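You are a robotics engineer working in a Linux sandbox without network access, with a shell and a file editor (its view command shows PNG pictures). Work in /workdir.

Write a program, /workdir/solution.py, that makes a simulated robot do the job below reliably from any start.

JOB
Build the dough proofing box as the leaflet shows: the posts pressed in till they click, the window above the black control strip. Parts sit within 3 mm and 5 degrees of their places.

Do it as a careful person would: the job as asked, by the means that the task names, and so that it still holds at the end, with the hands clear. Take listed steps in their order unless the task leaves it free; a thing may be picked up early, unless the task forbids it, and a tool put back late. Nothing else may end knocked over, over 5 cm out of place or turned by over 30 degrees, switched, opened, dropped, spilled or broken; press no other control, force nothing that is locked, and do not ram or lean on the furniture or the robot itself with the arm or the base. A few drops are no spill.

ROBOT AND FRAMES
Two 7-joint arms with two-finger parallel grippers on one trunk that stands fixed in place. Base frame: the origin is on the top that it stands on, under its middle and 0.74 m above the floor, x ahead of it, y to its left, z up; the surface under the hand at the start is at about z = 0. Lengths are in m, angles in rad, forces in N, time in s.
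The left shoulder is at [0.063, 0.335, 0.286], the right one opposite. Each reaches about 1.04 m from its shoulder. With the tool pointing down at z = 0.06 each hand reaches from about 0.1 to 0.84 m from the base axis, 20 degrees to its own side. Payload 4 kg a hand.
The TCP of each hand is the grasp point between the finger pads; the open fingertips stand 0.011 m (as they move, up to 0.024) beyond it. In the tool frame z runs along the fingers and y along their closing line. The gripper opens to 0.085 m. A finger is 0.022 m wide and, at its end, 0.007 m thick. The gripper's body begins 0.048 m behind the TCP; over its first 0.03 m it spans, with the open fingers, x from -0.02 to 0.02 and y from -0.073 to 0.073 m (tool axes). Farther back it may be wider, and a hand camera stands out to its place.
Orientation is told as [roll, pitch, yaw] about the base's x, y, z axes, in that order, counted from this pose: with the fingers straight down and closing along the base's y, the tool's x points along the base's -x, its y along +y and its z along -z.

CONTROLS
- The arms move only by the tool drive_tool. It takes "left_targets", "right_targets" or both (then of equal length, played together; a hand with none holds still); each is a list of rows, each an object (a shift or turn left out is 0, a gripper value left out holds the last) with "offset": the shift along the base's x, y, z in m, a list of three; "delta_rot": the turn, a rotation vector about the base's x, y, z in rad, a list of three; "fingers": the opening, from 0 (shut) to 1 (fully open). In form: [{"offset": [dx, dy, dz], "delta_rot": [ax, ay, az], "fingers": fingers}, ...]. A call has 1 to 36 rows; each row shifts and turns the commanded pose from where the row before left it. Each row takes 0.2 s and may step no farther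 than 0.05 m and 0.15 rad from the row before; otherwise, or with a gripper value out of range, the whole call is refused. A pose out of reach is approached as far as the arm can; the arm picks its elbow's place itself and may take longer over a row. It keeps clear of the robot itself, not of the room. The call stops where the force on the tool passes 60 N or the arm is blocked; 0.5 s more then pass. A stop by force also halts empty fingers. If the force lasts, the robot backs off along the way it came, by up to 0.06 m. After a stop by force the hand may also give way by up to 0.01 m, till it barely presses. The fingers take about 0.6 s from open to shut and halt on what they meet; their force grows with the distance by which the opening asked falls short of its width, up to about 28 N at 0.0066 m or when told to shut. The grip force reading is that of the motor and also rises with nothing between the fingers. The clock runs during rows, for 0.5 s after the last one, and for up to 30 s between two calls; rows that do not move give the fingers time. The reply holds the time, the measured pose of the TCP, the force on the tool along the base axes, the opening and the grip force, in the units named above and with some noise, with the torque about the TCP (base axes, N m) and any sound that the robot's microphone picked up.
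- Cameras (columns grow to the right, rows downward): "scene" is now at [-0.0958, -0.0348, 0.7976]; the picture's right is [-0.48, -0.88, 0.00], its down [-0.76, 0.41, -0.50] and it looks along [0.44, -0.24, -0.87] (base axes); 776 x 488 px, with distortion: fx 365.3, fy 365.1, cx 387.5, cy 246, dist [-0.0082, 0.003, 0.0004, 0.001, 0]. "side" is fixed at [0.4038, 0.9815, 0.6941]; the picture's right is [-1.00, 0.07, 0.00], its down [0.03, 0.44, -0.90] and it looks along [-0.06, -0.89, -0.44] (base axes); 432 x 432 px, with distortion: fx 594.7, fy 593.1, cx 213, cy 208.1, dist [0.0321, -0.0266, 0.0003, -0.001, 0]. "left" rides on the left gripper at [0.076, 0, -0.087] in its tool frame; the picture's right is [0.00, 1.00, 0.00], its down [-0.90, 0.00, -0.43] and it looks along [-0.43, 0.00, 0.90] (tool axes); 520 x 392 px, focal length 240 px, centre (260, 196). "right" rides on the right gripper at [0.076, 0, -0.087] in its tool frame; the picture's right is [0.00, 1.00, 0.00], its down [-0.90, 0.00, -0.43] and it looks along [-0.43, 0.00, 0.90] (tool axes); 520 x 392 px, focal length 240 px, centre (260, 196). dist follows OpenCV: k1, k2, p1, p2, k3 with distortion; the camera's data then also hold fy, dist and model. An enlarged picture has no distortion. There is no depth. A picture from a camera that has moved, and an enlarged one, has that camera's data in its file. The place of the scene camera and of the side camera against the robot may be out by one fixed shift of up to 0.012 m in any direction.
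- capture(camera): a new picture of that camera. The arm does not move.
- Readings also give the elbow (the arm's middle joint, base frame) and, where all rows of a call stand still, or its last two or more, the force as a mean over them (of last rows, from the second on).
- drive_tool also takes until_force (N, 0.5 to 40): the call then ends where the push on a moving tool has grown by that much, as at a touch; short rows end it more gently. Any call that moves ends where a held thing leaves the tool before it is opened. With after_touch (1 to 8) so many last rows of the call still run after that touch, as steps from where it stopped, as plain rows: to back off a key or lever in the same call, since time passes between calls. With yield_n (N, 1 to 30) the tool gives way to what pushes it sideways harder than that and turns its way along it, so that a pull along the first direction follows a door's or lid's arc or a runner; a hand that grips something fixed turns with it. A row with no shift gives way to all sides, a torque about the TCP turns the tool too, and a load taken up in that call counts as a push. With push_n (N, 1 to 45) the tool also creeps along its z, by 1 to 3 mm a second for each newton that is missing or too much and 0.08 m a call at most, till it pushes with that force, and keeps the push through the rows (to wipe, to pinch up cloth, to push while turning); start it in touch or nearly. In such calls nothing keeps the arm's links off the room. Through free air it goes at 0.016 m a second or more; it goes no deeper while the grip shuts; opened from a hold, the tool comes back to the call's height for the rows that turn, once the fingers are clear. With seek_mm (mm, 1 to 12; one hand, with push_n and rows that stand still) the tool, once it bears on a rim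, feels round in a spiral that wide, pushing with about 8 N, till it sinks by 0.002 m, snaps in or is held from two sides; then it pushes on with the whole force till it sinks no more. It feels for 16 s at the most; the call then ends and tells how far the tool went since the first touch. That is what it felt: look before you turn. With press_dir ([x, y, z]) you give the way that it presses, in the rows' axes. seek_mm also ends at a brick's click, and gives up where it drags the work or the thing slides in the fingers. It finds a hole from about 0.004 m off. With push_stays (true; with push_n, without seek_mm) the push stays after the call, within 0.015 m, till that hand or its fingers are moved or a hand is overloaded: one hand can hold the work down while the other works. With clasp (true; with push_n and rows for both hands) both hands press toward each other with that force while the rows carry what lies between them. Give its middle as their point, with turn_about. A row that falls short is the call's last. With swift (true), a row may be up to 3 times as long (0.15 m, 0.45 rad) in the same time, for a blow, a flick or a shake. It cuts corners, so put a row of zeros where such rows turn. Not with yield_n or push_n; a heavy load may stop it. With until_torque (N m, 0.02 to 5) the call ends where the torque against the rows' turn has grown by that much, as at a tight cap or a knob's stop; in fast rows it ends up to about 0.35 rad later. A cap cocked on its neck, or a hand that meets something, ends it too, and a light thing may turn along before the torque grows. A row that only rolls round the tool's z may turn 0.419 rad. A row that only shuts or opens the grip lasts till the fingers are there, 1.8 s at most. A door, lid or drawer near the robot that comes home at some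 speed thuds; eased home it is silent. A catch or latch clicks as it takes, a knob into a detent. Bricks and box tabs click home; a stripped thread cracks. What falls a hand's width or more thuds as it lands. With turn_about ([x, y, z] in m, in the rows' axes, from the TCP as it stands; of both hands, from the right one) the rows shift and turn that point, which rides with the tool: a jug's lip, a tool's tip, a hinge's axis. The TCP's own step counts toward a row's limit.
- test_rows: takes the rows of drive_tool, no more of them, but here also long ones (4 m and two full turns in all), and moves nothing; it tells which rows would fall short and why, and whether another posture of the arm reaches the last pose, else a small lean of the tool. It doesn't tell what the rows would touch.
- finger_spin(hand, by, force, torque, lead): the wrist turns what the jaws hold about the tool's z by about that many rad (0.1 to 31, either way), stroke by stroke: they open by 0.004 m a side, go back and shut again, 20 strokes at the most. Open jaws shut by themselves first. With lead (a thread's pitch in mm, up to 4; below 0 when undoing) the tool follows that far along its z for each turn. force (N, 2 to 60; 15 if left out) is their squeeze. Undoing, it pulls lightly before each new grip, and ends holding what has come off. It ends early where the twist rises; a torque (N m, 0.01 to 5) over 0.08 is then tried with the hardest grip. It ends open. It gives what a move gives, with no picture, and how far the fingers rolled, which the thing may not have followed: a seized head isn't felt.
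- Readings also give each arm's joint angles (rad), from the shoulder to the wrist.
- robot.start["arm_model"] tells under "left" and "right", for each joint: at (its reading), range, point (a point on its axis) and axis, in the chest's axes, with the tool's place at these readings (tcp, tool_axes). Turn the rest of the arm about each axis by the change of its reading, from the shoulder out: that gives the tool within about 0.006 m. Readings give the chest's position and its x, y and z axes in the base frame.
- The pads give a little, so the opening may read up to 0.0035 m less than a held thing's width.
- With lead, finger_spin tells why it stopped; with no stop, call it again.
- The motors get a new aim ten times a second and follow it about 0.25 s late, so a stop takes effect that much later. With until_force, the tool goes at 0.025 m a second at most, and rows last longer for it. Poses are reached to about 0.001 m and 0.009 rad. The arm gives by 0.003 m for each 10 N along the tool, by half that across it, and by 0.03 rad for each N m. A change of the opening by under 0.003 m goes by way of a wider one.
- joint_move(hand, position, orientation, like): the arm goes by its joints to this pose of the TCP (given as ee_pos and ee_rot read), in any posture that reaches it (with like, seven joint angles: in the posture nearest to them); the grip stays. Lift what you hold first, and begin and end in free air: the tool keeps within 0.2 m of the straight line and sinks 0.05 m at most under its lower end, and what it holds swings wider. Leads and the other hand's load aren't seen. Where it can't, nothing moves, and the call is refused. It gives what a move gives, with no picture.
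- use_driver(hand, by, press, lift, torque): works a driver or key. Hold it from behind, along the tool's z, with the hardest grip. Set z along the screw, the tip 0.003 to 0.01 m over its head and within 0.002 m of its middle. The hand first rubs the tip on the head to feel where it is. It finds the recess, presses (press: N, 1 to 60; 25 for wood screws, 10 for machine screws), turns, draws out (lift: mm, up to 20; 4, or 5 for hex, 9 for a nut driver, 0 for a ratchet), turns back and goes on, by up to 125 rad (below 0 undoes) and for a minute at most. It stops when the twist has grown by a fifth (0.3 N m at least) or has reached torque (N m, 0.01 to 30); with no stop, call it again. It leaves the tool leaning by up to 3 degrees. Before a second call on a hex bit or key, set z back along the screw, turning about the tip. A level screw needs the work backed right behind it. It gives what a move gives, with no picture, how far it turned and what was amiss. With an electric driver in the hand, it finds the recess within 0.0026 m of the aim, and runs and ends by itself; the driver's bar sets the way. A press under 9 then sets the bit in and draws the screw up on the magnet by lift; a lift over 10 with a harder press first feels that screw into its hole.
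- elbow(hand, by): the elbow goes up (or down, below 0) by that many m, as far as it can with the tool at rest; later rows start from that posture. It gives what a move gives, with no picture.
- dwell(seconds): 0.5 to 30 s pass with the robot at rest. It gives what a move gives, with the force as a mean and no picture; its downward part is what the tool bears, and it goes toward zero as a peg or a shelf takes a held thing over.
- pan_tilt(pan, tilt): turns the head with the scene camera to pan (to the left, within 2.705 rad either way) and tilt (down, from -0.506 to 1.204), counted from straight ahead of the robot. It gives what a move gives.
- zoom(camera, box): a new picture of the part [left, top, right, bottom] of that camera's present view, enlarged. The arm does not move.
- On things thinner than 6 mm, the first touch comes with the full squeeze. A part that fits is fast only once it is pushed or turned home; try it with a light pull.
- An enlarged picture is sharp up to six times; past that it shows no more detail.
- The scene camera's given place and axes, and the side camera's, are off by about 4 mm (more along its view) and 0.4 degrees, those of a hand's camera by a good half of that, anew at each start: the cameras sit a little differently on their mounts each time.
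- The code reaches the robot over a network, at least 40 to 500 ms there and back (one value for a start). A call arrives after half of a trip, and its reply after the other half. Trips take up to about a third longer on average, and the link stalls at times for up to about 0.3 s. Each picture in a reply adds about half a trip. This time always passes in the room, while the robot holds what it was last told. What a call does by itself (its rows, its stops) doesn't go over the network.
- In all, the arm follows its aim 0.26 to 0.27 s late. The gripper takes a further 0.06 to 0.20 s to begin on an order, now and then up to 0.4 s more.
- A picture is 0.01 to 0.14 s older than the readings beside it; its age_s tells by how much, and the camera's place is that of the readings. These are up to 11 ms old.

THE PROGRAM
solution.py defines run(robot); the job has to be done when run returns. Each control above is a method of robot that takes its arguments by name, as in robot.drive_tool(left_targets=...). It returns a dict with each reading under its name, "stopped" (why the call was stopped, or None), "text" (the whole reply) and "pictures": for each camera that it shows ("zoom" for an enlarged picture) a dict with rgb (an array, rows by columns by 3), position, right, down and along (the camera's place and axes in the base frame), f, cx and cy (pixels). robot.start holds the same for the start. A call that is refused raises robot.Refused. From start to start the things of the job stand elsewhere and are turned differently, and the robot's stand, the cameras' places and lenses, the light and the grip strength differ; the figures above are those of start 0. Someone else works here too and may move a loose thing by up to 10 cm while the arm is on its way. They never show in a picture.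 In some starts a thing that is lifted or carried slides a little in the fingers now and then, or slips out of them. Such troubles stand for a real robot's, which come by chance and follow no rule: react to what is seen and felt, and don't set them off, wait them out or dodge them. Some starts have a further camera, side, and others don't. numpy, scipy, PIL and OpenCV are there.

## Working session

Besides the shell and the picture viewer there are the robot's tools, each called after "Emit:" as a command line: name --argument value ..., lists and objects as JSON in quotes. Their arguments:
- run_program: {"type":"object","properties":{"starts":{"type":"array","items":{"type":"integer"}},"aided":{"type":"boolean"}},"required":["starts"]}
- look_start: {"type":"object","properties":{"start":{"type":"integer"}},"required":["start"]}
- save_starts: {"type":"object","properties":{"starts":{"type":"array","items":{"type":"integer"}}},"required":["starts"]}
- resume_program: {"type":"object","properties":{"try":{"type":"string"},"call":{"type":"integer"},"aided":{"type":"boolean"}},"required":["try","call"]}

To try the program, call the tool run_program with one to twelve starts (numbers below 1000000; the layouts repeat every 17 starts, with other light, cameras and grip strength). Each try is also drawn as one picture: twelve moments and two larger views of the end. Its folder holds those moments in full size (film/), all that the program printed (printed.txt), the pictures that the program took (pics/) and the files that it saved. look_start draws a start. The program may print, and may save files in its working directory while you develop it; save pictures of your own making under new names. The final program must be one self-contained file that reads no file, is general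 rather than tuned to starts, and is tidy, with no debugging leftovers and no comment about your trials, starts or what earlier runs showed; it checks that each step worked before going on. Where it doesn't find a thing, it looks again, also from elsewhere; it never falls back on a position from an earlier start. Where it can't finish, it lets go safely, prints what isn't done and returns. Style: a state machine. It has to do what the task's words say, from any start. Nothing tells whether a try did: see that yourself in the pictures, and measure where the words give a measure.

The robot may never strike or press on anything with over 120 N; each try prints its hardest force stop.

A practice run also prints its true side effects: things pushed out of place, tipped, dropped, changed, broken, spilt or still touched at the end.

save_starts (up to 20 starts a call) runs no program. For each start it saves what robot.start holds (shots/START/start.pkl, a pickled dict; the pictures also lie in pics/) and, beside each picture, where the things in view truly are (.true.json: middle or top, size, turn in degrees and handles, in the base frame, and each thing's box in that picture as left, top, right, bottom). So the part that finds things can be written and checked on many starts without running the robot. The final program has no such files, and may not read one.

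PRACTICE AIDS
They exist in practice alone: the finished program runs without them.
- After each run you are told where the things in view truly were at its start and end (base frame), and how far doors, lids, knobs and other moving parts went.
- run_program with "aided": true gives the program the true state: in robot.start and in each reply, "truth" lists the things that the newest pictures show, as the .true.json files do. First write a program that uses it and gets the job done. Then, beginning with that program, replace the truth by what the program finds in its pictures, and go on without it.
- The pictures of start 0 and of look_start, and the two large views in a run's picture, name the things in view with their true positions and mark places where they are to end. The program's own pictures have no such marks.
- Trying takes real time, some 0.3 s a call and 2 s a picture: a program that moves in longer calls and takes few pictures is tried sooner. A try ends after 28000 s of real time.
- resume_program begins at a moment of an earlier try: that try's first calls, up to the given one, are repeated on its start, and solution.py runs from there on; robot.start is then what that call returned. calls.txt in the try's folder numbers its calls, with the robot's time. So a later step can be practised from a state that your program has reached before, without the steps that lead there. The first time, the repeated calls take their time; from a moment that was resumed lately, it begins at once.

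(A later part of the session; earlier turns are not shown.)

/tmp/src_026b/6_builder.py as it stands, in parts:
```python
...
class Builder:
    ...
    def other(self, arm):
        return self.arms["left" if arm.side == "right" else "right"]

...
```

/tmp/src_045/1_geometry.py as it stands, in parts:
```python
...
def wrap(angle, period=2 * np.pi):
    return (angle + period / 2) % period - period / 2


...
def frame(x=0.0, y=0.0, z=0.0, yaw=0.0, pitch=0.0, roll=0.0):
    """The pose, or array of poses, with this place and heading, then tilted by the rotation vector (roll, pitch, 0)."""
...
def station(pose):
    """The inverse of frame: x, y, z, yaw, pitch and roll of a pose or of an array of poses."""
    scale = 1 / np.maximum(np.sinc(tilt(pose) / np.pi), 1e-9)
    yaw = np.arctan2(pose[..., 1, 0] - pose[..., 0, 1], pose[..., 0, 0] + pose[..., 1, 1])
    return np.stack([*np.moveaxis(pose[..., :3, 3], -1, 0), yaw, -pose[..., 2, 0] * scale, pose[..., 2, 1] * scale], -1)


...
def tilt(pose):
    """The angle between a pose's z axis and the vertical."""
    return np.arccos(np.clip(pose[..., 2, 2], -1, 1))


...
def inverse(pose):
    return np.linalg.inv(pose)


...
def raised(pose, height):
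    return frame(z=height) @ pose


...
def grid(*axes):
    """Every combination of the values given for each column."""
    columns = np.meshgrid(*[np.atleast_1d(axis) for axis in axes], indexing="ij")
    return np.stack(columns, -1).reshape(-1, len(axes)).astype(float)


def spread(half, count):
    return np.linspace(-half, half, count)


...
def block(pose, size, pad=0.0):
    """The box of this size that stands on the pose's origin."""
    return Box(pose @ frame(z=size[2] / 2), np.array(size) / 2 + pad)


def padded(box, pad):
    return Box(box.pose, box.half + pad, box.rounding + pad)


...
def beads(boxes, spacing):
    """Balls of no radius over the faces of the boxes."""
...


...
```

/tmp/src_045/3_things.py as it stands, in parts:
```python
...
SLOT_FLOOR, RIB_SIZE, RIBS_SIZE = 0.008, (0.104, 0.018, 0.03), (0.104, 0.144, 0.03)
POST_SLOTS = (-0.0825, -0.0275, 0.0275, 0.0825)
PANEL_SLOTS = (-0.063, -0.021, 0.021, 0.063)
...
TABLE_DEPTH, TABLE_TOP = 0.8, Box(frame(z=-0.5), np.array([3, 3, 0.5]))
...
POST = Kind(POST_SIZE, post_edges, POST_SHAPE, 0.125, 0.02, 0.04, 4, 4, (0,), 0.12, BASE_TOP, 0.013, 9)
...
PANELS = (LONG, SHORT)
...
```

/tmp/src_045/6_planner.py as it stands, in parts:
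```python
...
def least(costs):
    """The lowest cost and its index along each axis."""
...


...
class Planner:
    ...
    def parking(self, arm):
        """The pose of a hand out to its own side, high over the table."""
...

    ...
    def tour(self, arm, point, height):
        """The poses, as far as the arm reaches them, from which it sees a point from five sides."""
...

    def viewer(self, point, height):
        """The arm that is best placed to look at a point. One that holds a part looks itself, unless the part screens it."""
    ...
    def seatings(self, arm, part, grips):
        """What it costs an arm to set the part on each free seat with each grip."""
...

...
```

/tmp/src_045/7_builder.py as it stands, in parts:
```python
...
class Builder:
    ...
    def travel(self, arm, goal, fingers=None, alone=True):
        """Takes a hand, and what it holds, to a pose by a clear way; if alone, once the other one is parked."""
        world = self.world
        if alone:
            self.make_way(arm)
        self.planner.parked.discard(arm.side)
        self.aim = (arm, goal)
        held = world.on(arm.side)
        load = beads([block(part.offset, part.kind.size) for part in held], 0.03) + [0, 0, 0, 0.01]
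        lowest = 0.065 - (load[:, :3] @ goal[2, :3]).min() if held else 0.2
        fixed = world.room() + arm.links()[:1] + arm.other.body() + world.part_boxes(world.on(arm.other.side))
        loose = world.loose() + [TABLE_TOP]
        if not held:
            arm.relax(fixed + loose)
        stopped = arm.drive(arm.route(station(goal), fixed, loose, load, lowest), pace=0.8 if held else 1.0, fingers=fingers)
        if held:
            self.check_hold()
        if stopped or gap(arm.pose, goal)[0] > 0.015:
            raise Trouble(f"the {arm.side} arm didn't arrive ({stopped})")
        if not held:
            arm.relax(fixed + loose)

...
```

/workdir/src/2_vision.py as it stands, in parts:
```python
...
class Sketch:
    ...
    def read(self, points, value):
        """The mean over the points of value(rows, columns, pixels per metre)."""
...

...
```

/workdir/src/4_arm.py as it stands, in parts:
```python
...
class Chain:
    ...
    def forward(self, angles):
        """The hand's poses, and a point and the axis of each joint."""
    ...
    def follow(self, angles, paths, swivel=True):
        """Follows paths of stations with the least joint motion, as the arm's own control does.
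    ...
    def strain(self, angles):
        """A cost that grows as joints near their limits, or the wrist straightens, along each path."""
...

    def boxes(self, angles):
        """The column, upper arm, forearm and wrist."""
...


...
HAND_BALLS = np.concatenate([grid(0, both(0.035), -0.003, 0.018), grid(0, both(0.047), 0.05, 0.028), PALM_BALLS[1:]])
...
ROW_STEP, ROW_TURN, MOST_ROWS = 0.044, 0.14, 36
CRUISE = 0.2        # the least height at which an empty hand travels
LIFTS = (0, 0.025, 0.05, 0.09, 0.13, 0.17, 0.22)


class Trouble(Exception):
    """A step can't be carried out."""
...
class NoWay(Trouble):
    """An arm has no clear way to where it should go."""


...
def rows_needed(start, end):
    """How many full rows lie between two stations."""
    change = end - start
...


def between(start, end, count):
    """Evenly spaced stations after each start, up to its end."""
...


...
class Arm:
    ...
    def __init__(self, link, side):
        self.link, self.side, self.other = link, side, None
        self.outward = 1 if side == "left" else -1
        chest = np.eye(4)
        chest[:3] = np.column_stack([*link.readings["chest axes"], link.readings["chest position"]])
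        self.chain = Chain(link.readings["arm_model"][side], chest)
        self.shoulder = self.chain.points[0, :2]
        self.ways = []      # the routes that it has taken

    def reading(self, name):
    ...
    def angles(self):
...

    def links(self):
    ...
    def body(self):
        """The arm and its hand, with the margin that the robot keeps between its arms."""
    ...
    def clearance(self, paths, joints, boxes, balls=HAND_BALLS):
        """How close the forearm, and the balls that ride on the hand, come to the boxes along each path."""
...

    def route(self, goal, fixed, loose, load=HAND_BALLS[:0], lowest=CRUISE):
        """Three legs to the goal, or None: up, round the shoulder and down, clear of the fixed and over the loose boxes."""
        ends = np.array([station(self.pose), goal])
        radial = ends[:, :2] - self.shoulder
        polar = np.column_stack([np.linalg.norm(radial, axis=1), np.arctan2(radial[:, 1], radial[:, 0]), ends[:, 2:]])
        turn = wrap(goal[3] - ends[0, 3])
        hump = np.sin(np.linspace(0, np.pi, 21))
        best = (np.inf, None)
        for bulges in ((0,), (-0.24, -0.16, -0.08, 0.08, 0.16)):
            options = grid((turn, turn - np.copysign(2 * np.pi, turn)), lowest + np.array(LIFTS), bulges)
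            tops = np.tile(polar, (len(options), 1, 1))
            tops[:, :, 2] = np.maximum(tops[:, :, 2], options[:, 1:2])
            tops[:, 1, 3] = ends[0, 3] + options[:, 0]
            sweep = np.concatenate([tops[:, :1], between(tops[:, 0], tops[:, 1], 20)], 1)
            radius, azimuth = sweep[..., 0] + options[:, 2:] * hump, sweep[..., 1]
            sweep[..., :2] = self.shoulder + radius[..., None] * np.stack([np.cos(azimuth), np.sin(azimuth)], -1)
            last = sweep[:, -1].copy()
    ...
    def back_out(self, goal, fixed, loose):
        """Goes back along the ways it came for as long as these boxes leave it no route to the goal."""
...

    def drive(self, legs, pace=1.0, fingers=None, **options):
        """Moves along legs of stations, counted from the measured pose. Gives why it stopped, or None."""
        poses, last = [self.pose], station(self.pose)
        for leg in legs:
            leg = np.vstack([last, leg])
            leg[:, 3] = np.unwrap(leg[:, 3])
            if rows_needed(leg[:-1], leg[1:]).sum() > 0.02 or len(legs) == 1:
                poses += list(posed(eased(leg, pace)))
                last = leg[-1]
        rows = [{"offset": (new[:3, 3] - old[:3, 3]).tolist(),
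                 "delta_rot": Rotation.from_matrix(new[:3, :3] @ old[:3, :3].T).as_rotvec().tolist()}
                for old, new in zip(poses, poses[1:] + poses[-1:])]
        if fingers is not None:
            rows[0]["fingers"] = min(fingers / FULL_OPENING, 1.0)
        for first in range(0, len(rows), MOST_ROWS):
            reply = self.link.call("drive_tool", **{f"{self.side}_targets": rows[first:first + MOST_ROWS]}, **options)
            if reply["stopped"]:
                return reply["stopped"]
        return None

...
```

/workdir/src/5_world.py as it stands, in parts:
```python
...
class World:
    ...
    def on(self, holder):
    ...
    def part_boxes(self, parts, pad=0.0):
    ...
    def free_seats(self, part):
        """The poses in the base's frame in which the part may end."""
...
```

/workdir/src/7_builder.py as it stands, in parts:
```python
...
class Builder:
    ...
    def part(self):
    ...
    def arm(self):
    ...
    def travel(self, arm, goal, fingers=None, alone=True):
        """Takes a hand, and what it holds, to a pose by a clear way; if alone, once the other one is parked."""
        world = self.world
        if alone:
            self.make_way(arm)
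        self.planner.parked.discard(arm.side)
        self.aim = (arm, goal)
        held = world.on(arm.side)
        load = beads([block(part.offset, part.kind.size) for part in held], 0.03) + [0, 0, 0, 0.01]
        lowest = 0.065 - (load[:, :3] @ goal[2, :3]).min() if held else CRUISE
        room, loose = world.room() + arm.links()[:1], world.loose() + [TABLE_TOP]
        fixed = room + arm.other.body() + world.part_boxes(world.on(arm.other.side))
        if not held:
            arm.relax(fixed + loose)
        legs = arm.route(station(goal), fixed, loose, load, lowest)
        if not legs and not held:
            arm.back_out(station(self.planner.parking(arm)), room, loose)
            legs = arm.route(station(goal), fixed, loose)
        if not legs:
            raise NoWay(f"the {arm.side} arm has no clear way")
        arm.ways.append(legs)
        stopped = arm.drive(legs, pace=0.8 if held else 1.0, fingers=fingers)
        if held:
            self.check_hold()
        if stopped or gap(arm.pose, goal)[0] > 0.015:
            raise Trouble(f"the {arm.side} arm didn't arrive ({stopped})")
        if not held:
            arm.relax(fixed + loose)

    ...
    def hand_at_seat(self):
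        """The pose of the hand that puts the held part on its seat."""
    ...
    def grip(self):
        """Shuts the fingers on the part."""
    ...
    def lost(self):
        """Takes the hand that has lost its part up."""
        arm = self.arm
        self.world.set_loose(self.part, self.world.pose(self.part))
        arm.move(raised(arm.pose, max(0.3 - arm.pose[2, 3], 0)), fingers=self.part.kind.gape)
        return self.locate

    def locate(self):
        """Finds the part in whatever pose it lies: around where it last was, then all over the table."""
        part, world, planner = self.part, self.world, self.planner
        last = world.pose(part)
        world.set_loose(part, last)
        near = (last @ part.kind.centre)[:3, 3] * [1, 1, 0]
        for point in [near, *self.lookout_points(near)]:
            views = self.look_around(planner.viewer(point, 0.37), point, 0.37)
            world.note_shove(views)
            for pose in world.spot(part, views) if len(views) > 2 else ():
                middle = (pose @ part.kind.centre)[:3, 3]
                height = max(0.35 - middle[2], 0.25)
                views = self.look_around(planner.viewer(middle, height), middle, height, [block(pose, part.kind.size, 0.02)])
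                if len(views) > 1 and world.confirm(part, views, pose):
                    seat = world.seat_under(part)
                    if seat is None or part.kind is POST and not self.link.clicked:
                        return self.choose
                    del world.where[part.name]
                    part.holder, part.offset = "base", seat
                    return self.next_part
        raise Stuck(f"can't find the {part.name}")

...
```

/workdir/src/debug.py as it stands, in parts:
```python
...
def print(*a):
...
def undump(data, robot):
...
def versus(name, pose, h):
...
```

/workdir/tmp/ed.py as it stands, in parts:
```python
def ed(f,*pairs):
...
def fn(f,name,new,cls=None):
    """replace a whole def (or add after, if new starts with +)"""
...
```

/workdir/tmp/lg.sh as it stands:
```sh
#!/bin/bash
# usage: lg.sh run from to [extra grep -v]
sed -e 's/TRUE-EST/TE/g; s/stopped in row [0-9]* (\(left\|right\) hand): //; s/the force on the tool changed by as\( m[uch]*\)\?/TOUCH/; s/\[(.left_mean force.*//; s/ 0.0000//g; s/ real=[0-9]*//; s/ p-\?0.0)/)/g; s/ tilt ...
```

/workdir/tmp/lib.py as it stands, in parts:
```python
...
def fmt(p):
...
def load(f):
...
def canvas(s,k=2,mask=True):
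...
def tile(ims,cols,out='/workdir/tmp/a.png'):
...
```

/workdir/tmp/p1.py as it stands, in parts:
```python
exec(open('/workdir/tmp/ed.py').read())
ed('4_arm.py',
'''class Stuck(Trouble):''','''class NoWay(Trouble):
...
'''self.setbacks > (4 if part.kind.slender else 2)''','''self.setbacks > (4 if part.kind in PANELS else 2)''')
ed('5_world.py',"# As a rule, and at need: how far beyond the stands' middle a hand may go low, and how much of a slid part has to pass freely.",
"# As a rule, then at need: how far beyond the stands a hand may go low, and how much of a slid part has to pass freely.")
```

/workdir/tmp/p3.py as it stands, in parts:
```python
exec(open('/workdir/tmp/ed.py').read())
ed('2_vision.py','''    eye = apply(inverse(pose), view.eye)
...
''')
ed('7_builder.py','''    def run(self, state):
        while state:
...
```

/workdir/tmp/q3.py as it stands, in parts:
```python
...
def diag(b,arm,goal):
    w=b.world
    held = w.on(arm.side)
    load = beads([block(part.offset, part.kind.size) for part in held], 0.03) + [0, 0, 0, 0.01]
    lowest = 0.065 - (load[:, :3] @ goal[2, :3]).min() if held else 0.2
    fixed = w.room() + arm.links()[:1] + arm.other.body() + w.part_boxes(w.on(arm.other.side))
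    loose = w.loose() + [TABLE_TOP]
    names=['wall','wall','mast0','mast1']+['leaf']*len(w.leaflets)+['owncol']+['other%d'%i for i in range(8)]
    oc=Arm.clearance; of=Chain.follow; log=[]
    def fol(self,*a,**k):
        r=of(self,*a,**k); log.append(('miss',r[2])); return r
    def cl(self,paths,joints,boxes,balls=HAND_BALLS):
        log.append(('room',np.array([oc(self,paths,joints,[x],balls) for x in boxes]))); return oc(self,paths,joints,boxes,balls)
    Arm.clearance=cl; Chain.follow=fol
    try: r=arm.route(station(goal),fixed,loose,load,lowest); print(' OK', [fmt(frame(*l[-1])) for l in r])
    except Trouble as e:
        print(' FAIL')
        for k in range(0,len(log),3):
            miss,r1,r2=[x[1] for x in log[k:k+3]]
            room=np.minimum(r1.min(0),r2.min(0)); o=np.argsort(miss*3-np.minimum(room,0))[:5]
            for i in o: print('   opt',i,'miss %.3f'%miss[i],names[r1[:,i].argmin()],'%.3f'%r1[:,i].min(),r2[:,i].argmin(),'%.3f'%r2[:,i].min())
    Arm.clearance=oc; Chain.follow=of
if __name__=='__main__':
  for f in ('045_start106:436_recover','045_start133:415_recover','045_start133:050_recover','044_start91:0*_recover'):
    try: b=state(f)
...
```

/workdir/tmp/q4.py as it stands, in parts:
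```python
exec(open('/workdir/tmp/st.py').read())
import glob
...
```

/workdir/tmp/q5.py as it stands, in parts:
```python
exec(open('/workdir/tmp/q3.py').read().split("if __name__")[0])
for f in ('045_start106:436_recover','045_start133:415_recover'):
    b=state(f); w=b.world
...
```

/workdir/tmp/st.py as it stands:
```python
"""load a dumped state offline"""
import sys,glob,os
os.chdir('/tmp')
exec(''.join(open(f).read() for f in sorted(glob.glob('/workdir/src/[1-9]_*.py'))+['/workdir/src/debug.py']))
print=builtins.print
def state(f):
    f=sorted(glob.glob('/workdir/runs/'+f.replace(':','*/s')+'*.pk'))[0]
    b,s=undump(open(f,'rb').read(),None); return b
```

View /workdir/runs/047_start146/film.png

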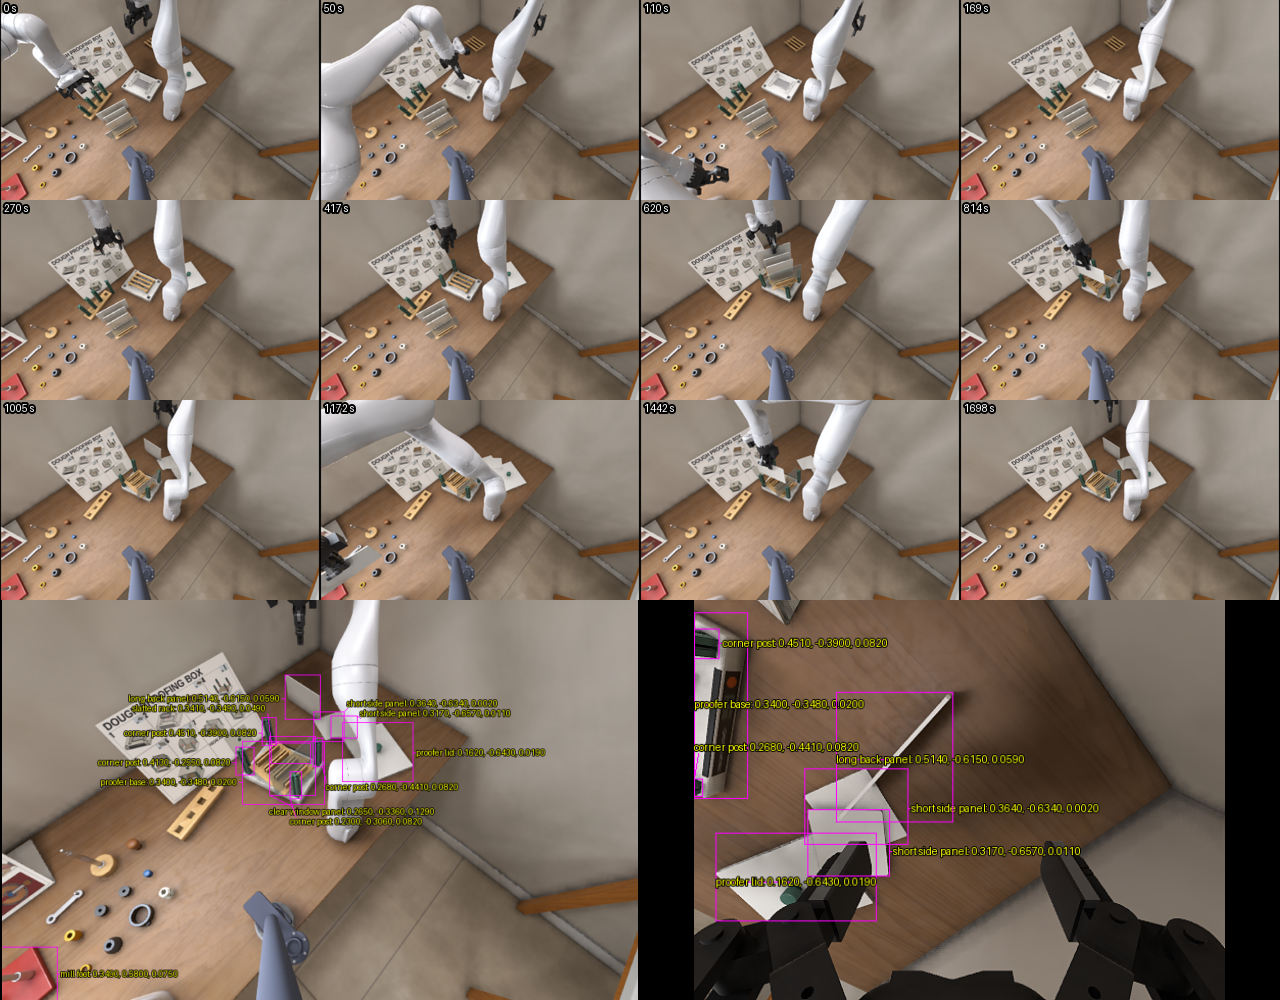

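```bash
cd /workdir; bash tmp/lg.sh 047_start146 272 372 "find base\|find panel" | cut -c1-150 | head -64
```

```text
 #274 measure panel stand 1.00/35 w1.00 [-1. 0.6 -0. -1.2] TE(0.9 -0.1 0.0 y-0.3)
 #274 measure panel stand 1.00/35 w1.00 [ 0.6 -2.1 0. -1.1] TE(1.0 -0.1 -0.0 y-0.3)
 #276 measure panel stand 1.00/32 w1.00 [0.1 0. 0. 0.9] TE(0.8 -0.2 -0.0 y-0.3)
 #276 measure panel stand 1.00/32 w1.00 [-1.1 0.8 -0. 0.9] TE(0.8 -0.2 0.0 y-0.3)
 #278 r (0.3022 -0.0895 0.1138 y77.1 p0.1) F [1.0, -0.3, 0.4] T [0.01, -0.02, 0.02] op 0.0323 
 #282 r (0.3021 -0.0890 0.1139 y77.4 p0.2) F [-0.7, -0.5, -0.4] T [0.01, 0.02, -0.04] op 0.0043 
#282 t=538 LIFT back panel
#283 t=540 CARRY back panel
INJECT back panel 1 of 21
 #285 r (0.3019 -0.0893 0.2701 y77.4 p0.3) F [0.5, 0.6, 0.1] T [-0.02, -0.01, 0.01] op 0.0 
Trouble: the back panel has left the fingers
#285 t=543 LOST back panel
#286 t=545 LOCATE back panel
 #301 measure base 0.92/119 w0.47 [-0.2 -0.7 -0.1 -3.4] TE(0.2 0.4 0.6 y-0.4)
 #301 measure base 0.65/71 w0.43 [ 2.6 -0.3 -0.3 0.4] TE(-4.5 -2.4 0.8 y-3.4)
 #301 spot (0.3051 -0.0907 0.0652 y-100.2 p-4.2 r176) TE(-0.4 1.2 0.3 y-2.8 tilt4)
 #316 confirm True 0.83/598 (0.3051 -0.0907 0.0647 y-104.0 p1.7 r176) tilt 176 TE(-0.4 1.2 -0.2 y1.0 tilt4) 
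 plan Fetch right cost 0.05 reach(0.0000 0.0085 y0.0) grip(0.0000 0.1060 y0.0) 
#316 t=602 APPROACH back panel
 #318 r (0.3059 -0.0894 0.1132 y77.1 p-0.2 r4) F [0.3, -0.7, -0.2] T [0.04, -0.05, 0.02] op 0.0323 
 #322 r (0.3085 -0.0920 0.1132 y77.2 p0.2 r4) F [-1.6, -0.1, 0.3] T [0.04, 0.03, 0.0] op 0.0038 
#322 t=613 LIFT back panel
#323 t=615 CARRY back panel
#323 t=615 INSPECT back panel
 #325 measure base 0.49/185 w0.48 [ 0.5 -1.2 0.2 0.4] TE(-0.5 1.0 0.3 y-0.6)
 #325 measure base 0.55/184 w0.49 [-0.2 0. 0.1 25.5] TE(-0.5 1.0 0.4 y-0.6)
 #325 measure base 0.54/185 w0.51 [-1.4 -0.7 0.1 21.1] TE(-0.5 0.9 0.4 y-0.6)
 #345 slip [-3.4 -6.8 -0.4] 0.85/157 w0.72 TE(0.2 -0.4 0.5 y-0.0)
 #348 slip [ 4. -3.6 0.4] 0.86/155 w0.48 TE(0.2 -0.4 0.2 y-0.3)
#348 t=695 CARRY back panel
 seat (0.0000 0.0700 0.0340 y0.0) hand (0.3221 -0.2808 0.2951 y15.2 p1.2)
#349 t=702 ALIGN back panel
 #350 measure base 0.81/244 w0.78 [ 0.3 -1.2 0.4 -2.1] TE(-0.4 1.0 0.1 y-0.4)
 #351 hold 0.00 nominal TE(-1.3 -0.5 5.7 y-0.2 tilt3) fit TE(-1.3 -0.5 5.7 y-0.2 tilt3) p-0.0
 #353 r (0.3215 -0.2805 0.2935 y15.7 p-0.1) F [1.0, -0.1, 0.8] T [-0.08, 0.1, 0.08] op 0.0038 TOUCH 
 #354 r (0.3215 -0.2799 0.2931 y15.9 p-0.1) F [-0.3, -0.2, -0.4] T [-0.04, 0.11, 0.02] op 0.0038 TOUCH 
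 #355 hold 0.00 nominal TE(-2.5 0.1 6.7 y0.1 tilt5) fit TE(-2.5 0.1 6.7 y0.1 tilt5) p0.0
 over seat 148.1 False
#355 t=706 RETRY back panel
 nudge [1.7 0. ] aim error [0.5488 2.4013]
#359 t=711 ALIGN back panel
 #360 measure base 0.78/252 w0.72 [ 0.4 -1.2 0.6 -2.6] TE(-0.5 1.0 -0.1 y-0.4)
 #361 hold 0.00 nominal TE(-2.1 -0.0 6.3 y-0.5 tilt4) fit TE(-1.9 0.1 39.4 y-0.5 tilt4) p0.0
 #363 r (0.3235 -0.2811 0.2988 y15.5 p0.4) F [0.0, 0.3, -0.1] T [-0.01, -0.01, 0.0] op 0.0038 
 #367 r (0.3238 -0.2802 0.2913 y15.6 p0.3) F [0.6, -1.2, 0.3] T [-0.06, 0.1, 0.0] op 0.0038 TOUCH 
 #368 hold 0.00 nominal TE(-2.7 -0.1 6.5 y0.4 tilt5) fit TE(-2.5 0.1 39.6 y0.4 tilt5) p0.0
 over seat 113.2 False
#368 t=722 RETRY back panel
Trouble: the back panel may have turned in the fingers
#372 t=727 RECOVER back panel
#372 t=727 INSPECT back panel
```

```bash
cd /workdir; bash tmp/lg.sh 047_start147 154 232 "measure\|find" | cut -c1-200 | head -12; cat > tmp/q7.py <<'E'
exec(open('/workdir/tmp/lib.py').read())
fs=sorted(glob.glob('/workdir/runs/047_start147/v*post2_locate*'))
ims=[]
for f in fs[5:9]:
    s=load(f); canvas(s,1,False); ims.append(s.img)
    if f==fs[5]: print([t for t in s.T if t['name']=='corner post' and t['centre'][2]<0.05], [fmt(l) for l in s.w.leaflets])
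tile(ims,2)
E
python3 tmp/q7.py
```

```text
 #154 r (0.4465 -0.1820 0.2134 y52.0 p-0.1) F [0.1, -0.2, 0.0] T [-0.03, -0.02, 0.01] op 0.0 
Trouble: the post 2 has left the fingers
#154 t=347 LOST post 2
#155 t=349 LOCATE post 2
 #170 spot (0.5381 -0.0758 0.0282 y-86.6 p101.6 r3) TE(16.9 5.9 -10.5 y-6.4 tilt90)
 #185 confirm False 0.28/302 (0.5381 -0.0726 0.0218 y-79.2 p-83.4 r-11) tilt 84 TE(-7.8 7.6 9.4 y-13.8 tilt90) ['0.79', '0.18']
 #200 spot (0.5381 -0.0603 0.0322 y4.8 p-5.6 r103) TE(4.9 -17.6 6.1 y-7.8 tilt90)
 #215 confirm False 0.46/510 (0.5376 -0.0599 0.0242 y-3.6 p9.4 r99) tilt 99 TE(7.2 -9.0 3.9 y0.6 tilt90) ['0.39', '0.81']
 #232 spot (0.5400 -0.0615 0.0263 y178.7 p2.3 r-91) TE(-3.7 12.4 0.5 y-1.7 tilt90)
[{'name': 'corner post', 'centre': [0.544, -0.062, 0.014], 'size': [0.02, 0.02, 0.135], 'yaw': -3.0, 'tilt': 90, 'foot_top_z': [0.0, 0.028]}] ['(0.5548 -0.2170 0.0000 y-90.0 p0.0)']
```

View /workdir/tmp/a.png

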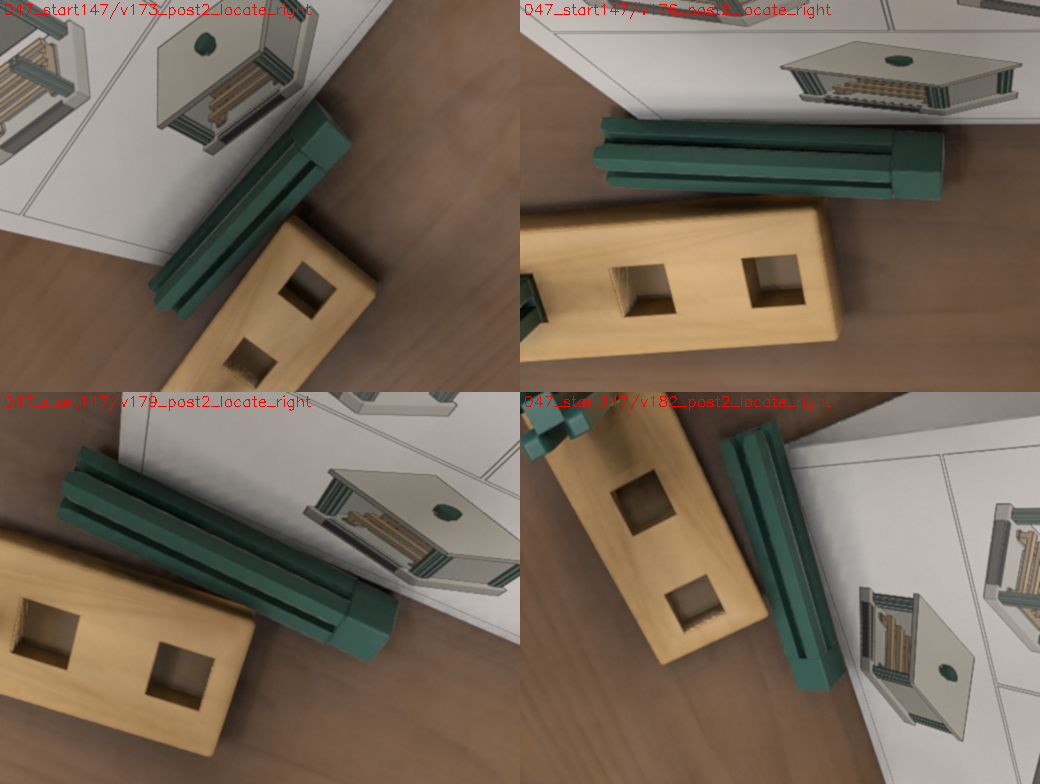

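```bash
cd /workdir; cat > tmp/p4.py <<'E'
exec(open('/workdir/tmp/ed.py').read())
ed('4_arm.py','''        """Three legs to the goal, or None: up, round the shoulder and down, clear of the fixed and over the loose boxes."""
        ends = np.array([station(self.pose), goal])
''','''        """Three legs to the goal, or None: up, round the shoulder and down, clear of the fixed and over the loose boxes.

        A fixed box that the arm is too near already only has to be kept as far away as it is.
        """
        ends = np.array([station(self.pose), goal])
        joints = self.chain.forward(self.angles[None])[1][None]
        fixed = [padded(box, min(self.clearance(ends[None, :1], joints, [box])[0], 0)) for box in fixed]
''','''"""An arm has no clear way to where it should go."""''','''"""An arm can't get to where it should go."""''')
ed('7_builder.py','''raise Trouble(f"the {arm.side} arm didn't arrive''','''raise NoWay(f"the {arm.side} arm didn't arrive''',
'''                    if seat is None or part.kind is POST and not self.link.clicked:
                        return self.choose
''','''                    if seat is None or part.kind is POST and not self.link.clicked:
                        world.note_slot(part)
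                        return self.choose
''')
fn('5_world.py','set_loose','''+
    def note_slot(self, part):
        """Notes it if a loose post or panel has fallen back into a slot of its stand, where it is taken as at first."""
        kind = part.kind
        stand, slots, free = (("post stand", grid(POST_SLOTS, 0, SLOT_FLOOR), 0.005) if kind is POST else
                              ("panel stand", grid(0, PANEL_SLOTS, SLOT_FLOOR), 0.04))
        for pose, slot in itertools.product(inverse(self.where[stand]) @ self.pose(part) @ kind.flips, slots):
            miss = pose[:3, 3] - slot
            if kind.slender and tilt(pose) < 0.15 and np.less(np.abs(miss), (free, 0.005, 0.004)).all():
                del self.where[part.name]
                part.holder, part.offset, part.astray = stand, frame(*slot) @ frame(miss[0] * (kind in PANELS)), False
''')
E
python3 tmp/p4.py; sed -n '/^def padded/,/^def [a-z]*(/p;/^def distance/,/^def [a-z_]*(/p' src/1_geometry.py | grep -v "^$"; cat > tmp/q8.py <<'E'
exec(open('/workdir/tmp/q3.py').read().split("if __name__")[0])
b=state('047_start138:094_locate'); a=b.arms['left']; print(fmt(a.pose),fmt(a.other.pose))
diag(b,a,b.planner.parking(a))
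pt=np.array([0.3,-0.25,0]); arm=b.planner.viewer(pt,0.37); print(arm.side)
for p in b.planner.tour(a,pt,0.37)[:3]: diag(b,a,p)
b=state('047_start146:316_choose'); p=b.part; b.world.note_slot(p); print(p.holder,p.offset[:3,3],p.astray, fmt(b.world.pose(p)))
# all dumps with a loose slender part: which count as back in the stand?
import glob
for f in sorted(glob.glob('/workdir/runs/04[3-7]_*/s*_choose.pk')):
    b,s=undump(open(f,'rb').read(),None)
    if b.todo and b.part.astray and b.part.holder==b.part.name:
        q=b.world.pose(b.part); b.world.note_slot(b.part)
        if not b.part.astray: print(f[14:],b.part.name,fmt(q),'->',fmt(b.world.pose(b.part)),versus(b.part.name,b.world.pose(b.part),b.part.kind.size[2]))
E
python3 tmp/q8.py 2>&1 | cut -c1-220
```

```text
def padded(box, pad):
    return Box(box.pose, box.half + pad, box.rounding + pad)
def shell(box, spacing):
def distance(box, points):
    """How far the points are outside a box; negative inside it."""
    excess = np.abs(apply(inverse(box.pose), points)) - box.half + box.rounding
    return np.linalg.norm(np.maximum(excess, 0), axis=-1) + np.minimum(excess.max(-1), 0) - box.rounding
def room_left(boxes, balls, poses):
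(0.3015 -0.2493 0.2993 y-173.7 p8.4) (0.3933 -0.2618 0.3591 y11.5 p0.2)
Traceback (most recent call last):
  File "/workdir/tmp/q8.py", line 3, in <module>
    diag(b,a,b.planner.parking(a))
    ~~~~^^^^^^^^^^^^^^^^^^^^^^^^^^
  File "<string>", line 16, in diag
TypeError: 'NoneType' object is not iterable
```

```bash
cd /workdir; sed -i "s/try: r=arm.route(station(goal),fixed,loose,load,lowest); print(' OK', \[fmt(frame(\*l\[-1\])) for l in r\])/try:\n        r=arm.route(station(goal),fixed,loose,load,lowest)\n        if not r: raise Trouble()\n        print(' OK', [fmt(frame(*l[-1])) for l in r])/; s/        for k in range(0,len(log),3):/        print('   start',[(n,round(float(x[1][0,0]),3)) for n,x in zip(names,log) if x[1][0,0]<0.02]); log=log[len(fixed):]\n        for k in range(0,len(log),3):/; s/\[:5\]/[:3]/" tmp/q3.py; python3 tmp/q8.py 2>&1 | cut -c1-220 | head -40
```

```text
(0.3015 -0.2493 0.2993 y-173.7 p8.4) (0.3933 -0.2618 0.3591 y11.5 p0.2)
 FAIL
   start [('other2', -0.035), ('other3', 0.013), ('other4', 0.02), ('other5', 0.019), ('other6', 0.01)]
   opt 12 miss 0.001 other6 -0.047 13 -0.047
   opt 7 miss 0.000 other4 -0.052 11 -0.052
   opt 8 miss 0.000 other4 -0.052 11 -0.052
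   opt 50 miss 0.001 other5 -0.033 12 -0.033
   opt 45 miss 0.001 other5 -0.033 12 -0.033
   opt 40 miss 0.001 other5 -0.033 12 -0.033
right
 OK ['(0.3015 -0.2493 0.2993 y-173.7 p8.4)', '(0.3638 -0.0654 0.2574 y-135.0 p-28.6)', '(0.3638 -0.0654 0.2574 y-135.0 p-28.6)']
 OK ['(0.3015 -0.2493 0.2993 y-173.7 p8.4)', '(0.2145 -0.2141 0.2670 y-90.0 p-14.3)', '(0.2145 -0.2141 0.2670 y-90.0 p-14.3)']
 OK ['(0.3015 -0.2493 0.2993 y-173.7 p8.4)', '(0.2463 -0.1204 0.2574 y-67.5 p-28.6)', '(0.2463 -0.1204 0.2574 y-67.5 p-28.6)']
panel stand [0.0008 0.063  0.008 ] False (0.3016 -0.0899 0.0080 y-102.7 p-0.0)
043_start1015/s223_choose.pk post 2 (0.4625 -0.3076 0.0085 y-89.6 p0.1) -> (0.4614 -0.3078 0.0080 y-89.2 p-0.0)  TRUE-EST(0.2 1.6 0.5 y0.2 tilt0)
043_start94/s307_choose.pk side panel 1 (0.3350 0.0896 0.1217 y-88.5 p-1.8 r177) -> (0.3289 0.0895 0.0080 y-89.4 p-0.0)  TRUE-EST(0.5 3.1 -0.3 y-0.6 tilt3)
044_start104/s345_choose.pk side panel 2 (0.3118 0.4143 0.1225 y98.7 p-0.3 r178) -> (0.3156 0.4149 0.0080 y-81.4 p-0.0)  TRUE-EST(-0.2 -0.5 -0.3 y0.4 tilt2)
044_start118/s190_choose.pk post 3 (0.4274 0.1096 0.0077 y-82.8 p-0.0) -> (0.4266 0.1076 0.0080 y-83.4 p-0.0)  TRUE-EST(-1.5 -0.4 0.5 y0.4 tilt0)
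045_start118/s187_choose.pk post 3 (0.4281 0.1081 0.0075 y-82.6 p0.0) -> (0.4267 0.1076 0.0080 y-83.4 p-0.0)  TRUE-EST(0.7 0.2 0.5 y-0.6 tilt0)
045_start118/s369_choose.pk window (0.1719 0.0427 0.1216 y-42.6 p69.4 r-166) -> (0.1710 0.0427 0.0080 y-88.0 p-0.0)  TRUE-EST(-0.3 0.0 -0.3 y-0.0 tilt0)
045_start120/s138_choose.pk post 1 (0.4692 0.1612 0.0083 y-74.5 p0.0) -> (0.4709 0.1618 0.0080 y-74.9 p-0.0)  TRUE-EST(1.5 -1.4 0.5 y-0.1 tilt0)
045_start123/s335_choose.pk side panel 1 (0.1925 -0.1013 0.1223 y-103.8 p-176.7 r33) -> (0.1920 -0.1010 0.0080 y-82.5 p-0.0)  TRUE-EST(0.1 1.0 -0.3 y0.5 tilt0)
045_start129/s256_choose.pk post 4 (0.4130 0.0278 0.0072 y101.7 p0.0) -> (0.4130 0.0273 0.0080 y-74.2 p-0.0)  TRUE-EST(-1.9 -0.5 0.5 y-3.8 tilt0)
045_start133/s154_choose.pk post 1 (0.4152 0.3582 0.0073 y170.8 p-0.0) -> (0.4152 0.3585 0.0080 y-99.9 p-0.0)  TRUE-EST(0.7 -1.1 0.5 y-0.1 tilt0)
047_start137/s365_choose.pk back panel (0.3310 0.2455 0.0074 y-90.2 p0.0) -> (0.3304 0.2455 0.0080 y-90.0 p-0.0)  TRUE-EST(0.5 0.6 -0.3 y0.0 tilt0)
047_start140/s160_choose.pk post 1 (0.3669 -0.1262 0.0082 y11.7 p-0.1) -> (0.3661 -0.1262 0.0080 y-81.2 p-0.0)  TRUE-EST(0.9 0.8 0.5 y2.2 tilt0)
047_start146/s316_choose.pk back panel (0.3087 -0.0916 0.1218 y-104.0 p1.7 r176) -> (0.3016 -0.0899 0.0080 y-102.7 p-0.0)  TRUE-EST(-0.4 2.3 -0.3 y-0.3 tilt4)
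047_start150/s215_choose.pk post 1 (0.4127 0.3578 0.0074 y-99.9 p0.0) -> (0.4139 0.3583 0.0080 y-100.0 p-0.0)  TRUE-EST(0.4 -0.8 0.5 y-0.0 tilt0)
```

```bash
cd /workdir; cat > tmp/p5.py <<'E'
exec(open('/workdir/tmp/ed.py').read())
fn('4_arm.py','back_out','')
fn('4_arm.py','route','''
    def sweeps(self, goal, lowest, bulges, sidesteps):
        """Ways to the goal, each as four legs: up, aside, round the shoulder and down."""
        start = station(self.pose)
        turn = wrap(goal[3] - start[3])
        turn, height, bulge, *aside = grid((turn, turn - np.copysign(2 * np.pi, turn)), lowest + np.array(LIFTS),
                                           bulges, sidesteps, sidesteps).T
        risen, first, over, last = (np.tile(end, (len(turn), 1)) for end in (start, start, goal, goal))
        first[:, :2] += np.transpose(aside)
        over[:, 3] = last[:, 3] = start[3] + turn
        for top in (risen, first, over):
            top[:, 2] = np.maximum(top[:, 2], height)
        sweep = between(first, over, 20)
        ends = [(top[:, :2] - self.shoulder) @ [1, 1j] for top in (first, over)]
        radius, azimuth = between(*[np.column_stack([np.abs(end), np.angle(end)]) for end in ends], 20).transpose(2, 0, 1)
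        radius += bulge[:, None] * np.sin(np.linspace(0, np.pi, 21)[1:])
        sweep[..., :2] = self.shoulder + radius[..., None] * np.stack([np.cos(azimuth), np.sin(azimuth)], -1)
        return between(start, risen, 4), between(risen, first, len(sidesteps)), sweep, between(over, last, 4)

    def route(self, goal, fixed, loose, load, lowest):
        """The legs of the best way to the goal that keeps clear of the fixed boxes and passes over the loose ones.

        A fixed box that the arm is too near already only has to be kept as far away as it is.
        """
        now = station(self.pose)[None, None], self.chain.forward(self.angles[None])[1][None]
        fixed = [padded(box, min(self.clearance(*now, [box])[0], 0)) for box in fixed]
        least_cost, best = np.inf, None
        for bulges, sidesteps, enough in DETOURS:
            legs = self.sweeps(goal, lowest, bulges, sidesteps)
            paths = np.concatenate(legs, 1)
            angles, joints, miss = self.chain.follow(self.angles, paths)
            level, balls = slice(3, -4), np.vstack([HAND_BALLS, load])
            room = np.minimum(self.clearance(paths, joints, fixed),
                              self.clearance(paths[:, level], joints[:, level], fixed + loose, balls))
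            penalty = 40 * np.maximum(1 - room / 0.03, 0) ** 2 + 2 * np.minimum(self.chain.strain(angles), 20)
            penalty += 8 * np.maximum(np.abs(angles[:, -1, 2]) - 0.8, 0)
            cost = np.where((miss > 0.01) | (room < -0.01), np.inf,
                            penalty + 2 * angles[:, -1, 6] ** 2 + rows_needed(paths[:, :-1], paths[:, 1:]).sum(1))
            index = np.argmin(cost)
            if cost[index] < least_cost:
                least_cost, best = cost[index], [leg[index] for leg in legs]
            if best and penalty[index] < enough:
                return best
        raise NoWay(f"the {self.side} arm has no clear way")
''')
ed('4_arm.py','''        self.ways = []      # the routes that it has taken
''','','''CRUISE = 0.2        # the least height at which an empty hand travels
''','','''LIFTS = (0, 0.025, 0.05, 0.09, 0.13, 0.17, 0.22)
''','''LIFTS = (0, 0.025, 0.05, 0.09, 0.13, 0.17, 0.22)
# Ever wider ways to try: how far they bulge out, how far they first step aside, and the penalty up to which one will do.
DETOURS = (((0,), (0,), 2), ((-0.24, -0.16, -0.08, 0.08, 0.16), (0,), np.inf), ((-0.12, 0, 0.12), spread(0.16, 5), np.inf))
''')
ed('7_builder.py','''if held else CRUISE
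        room, loose = world.room() + arm.links()[:1], world.loose() + [TABLE_TOP]
        fixed = room + arm.other.body() + world.part_boxes(world.on(arm.other.side))
''','''if held else 0.2
        fixed = world.room() + arm.links()[:1] + arm.other.body() + world.part_boxes(world.on(arm.other.side))
        loose = world.loose() + [TABLE_TOP]
''','''        legs = arm.route(station(goal), fixed, loose, load, lowest)
        if not legs and not held:
            arm.back_out(station(self.planner.parking(arm)), room, loose)
            legs = arm.route(station(goal), fixed, loose)
        if not legs:
            raise NoWay(f"the {arm.side} arm has no clear way")
        arm.ways.append(legs)
        stopped = arm.drive(legs, pace''','''        stopped = arm.drive(arm.route(station(goal), fixed, loose, load, lowest), pace''')
E
cp -r src /tmp/src_047b; python3 tmp/p5.py; cat > tmp/q9.py <<'E'
exec(open('/workdir/tmp/st.py').read())
import re
src=open('/tmp/src_045/4_arm.py').read(); old=src[src.index('    def route('):src.index('    def drive(')]
exec('class Old(Arm):\n'+old)
def way(b,arm,goal,cls=Arm):
    w=b.world; held = w.on(arm.side)
    load = beads([block(part.offset, part.kind.size) for part in held], 0.03) + [0, 0, 0, 0.01]
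    lowest = 0.065 - (load[:, :3] @ goal[2, :3]).min() if held else 0.2
    fixed = w.room() + arm.links()[:1] + arm.other.body() + w.part_boxes(w.on(arm.other.side))
    try: return cls.route(arm,station(goal),fixed,w.loose() + [TABLE_TOP],load,lowest)
    except Trouble: return None
def show(b,arm,goal):
    t=time.time(); r=way(b,arm,goal); print('  %.1fs'%(time.time()-t), r and [fmt(frame(*l[-1])) for l in r][:3])
if __name__=='__main__':
  for f in ('045_start106:436_recover','047_start138:094_locate','047_start138:075_recover','045_start133:415_recover','045_start133:050_recover'):
    b=state(f); arm,goal=b.aim; print(f,arm.side,fmt(arm.pose)); show(b,arm,goal); show(b,arm,b.planner.parking(arm))
  n=same=0
  for f in sorted(glob.glob('/workdir/runs/047_*/s*_carry.pk'))[::4]:
    b,s=undump(open(f,'rb').read(),None); arm,part=b.arm,b.part
    c,i,_=least(b.planner.seatings(arm,part,part.grip[None]))
    if np.isinf(c): continue
    b.place=b.world.free_seats(part)[i]; goal=raised(b.hand_at_seat(), max(part.kind.entry + 0.034, 0.1) - b.place[2, 3])
    r0,r1=way(b,arm,goal,Old),way(b,arm,goal); n+=1
    if r0 and r1 and np.allclose(r0[1],r1[2],atol=1e-6) and np.allclose(r0[2][-1],r1[3][-1]): same+=1
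    else: print(f[14:],r0 and r0[1][9],r1 and r1[2][9])
  print(n,same)
E
python3 tmp/q9.py 2>&1 | cut -c1-200
```

```text
045_start106:436_recover right (-0.0978 -0.1283 0.2386 y89.8 p-28.5)
  6.2s ['(-0.0978 -0.1283 0.2900 y89.8 p-28.5)', '(-0.0178 -0.1283 0.2900 y89.8 p-28.5)', '(0.2783 -0.3446 0.3330 y90.0 p0.0)']
  5.5s ['(-0.0978 -0.1283 0.3300 y89.8 p-28.5)', '(-0.0178 -0.2083 0.3300 y89.8 p-28.5)', '(0.1511 -0.6577 0.3600 y-74.5 p0.0)']
047_start138:094_locate left (0.3015 -0.2493 0.2993 y-173.7 p8.4)
  0.5s ['(0.3015 -0.2493 0.2993 y-173.7 p8.4)', '(0.3015 -0.2493 0.2993 y-173.7 p8.4)', '(0.2756 0.2228 0.2000 y1.2 p8.4)']
  5.5s ['(0.3015 -0.2493 0.2993 y-173.7 p8.4)', '(0.2215 -0.1693 0.2993 y-173.7 p8.4)', '(0.1510 0.6576 0.3600 y74.5 p0.0)']
047_start138:075_recover left (0.1508 0.6568 0.3591 y74.0 p0.0)
  5.5s None
  0.1s ['(0.1508 0.6568 0.3591 y74.0 p0.0)', '(0.1508 0.6568 0.3591 y74.0 p0.0)', '(0.1510 0.6576 0.3600 y74.5 p0.0)']
045_start133:415_recover right (0.1501 -0.0951 0.2628 y135.0 p0.2)
  3.3s ['(0.1501 -0.0951 0.4200 y135.0 p0.2)', '(0.2301 -0.2551 0.4200 y135.0 p0.2)', '(-0.0109 -0.1883 0.4200 y45.0 p-14.3)']
  0.1s ['(0.1501 -0.0951 0.2900 y135.0 p0.2)', '(0.1501 -0.0951 0.2900 y135.0 p0.2)', '(0.3997 -0.3470 0.3600 y-2.9 p0.0)']
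045_start133:050_recover left (0.1502 0.6583 0.3592 y74.6 p-0.0)
  3.2s None
  0.1s ['(0.1502 0.6583 0.3592 y74.6 p-0.0)', '(0.1502 0.6583 0.3592 y74.6 p-0.0)', '(0.1508 0.6576 0.3600 y74.5 p0.0)']
41 41
```

```bash
cd /workdir && cat build.sh && ./build.sh clean && python3 tmp/lint.py; wc -l src/*.py solution.py
```

```text
#!/bin/bash
# build.sh [clean | extra.py [state.pk ...]]
cd /workdir; cat src/[1-9]_*.py > solution.py
if [ "$1" != clean ]; then cat src/debug.py >> solution.py
  for a in "$@"; do case $a in *.py) cat $a >> solution.py;; *.pk) echo "RESUME = globals().get('RESUME', []) + ['$(base64 -w0 $a)']" >> solution.py;; esac; done
fi
python3 -c "import solution" && wc -l solution.py
2513 solution.py
once: []
long Counter({120: 26, 125: 7})
   180 src/1_geometry.py
   367 src/2_vision.py
   348 src/3_things.py
   335 src/4_arm.py
   340 src/5_world.py
   329 src/6_planner.py
   614 src/7_builder.py
   143 src/debug.py
  2513 solution.py
  5169 total
```

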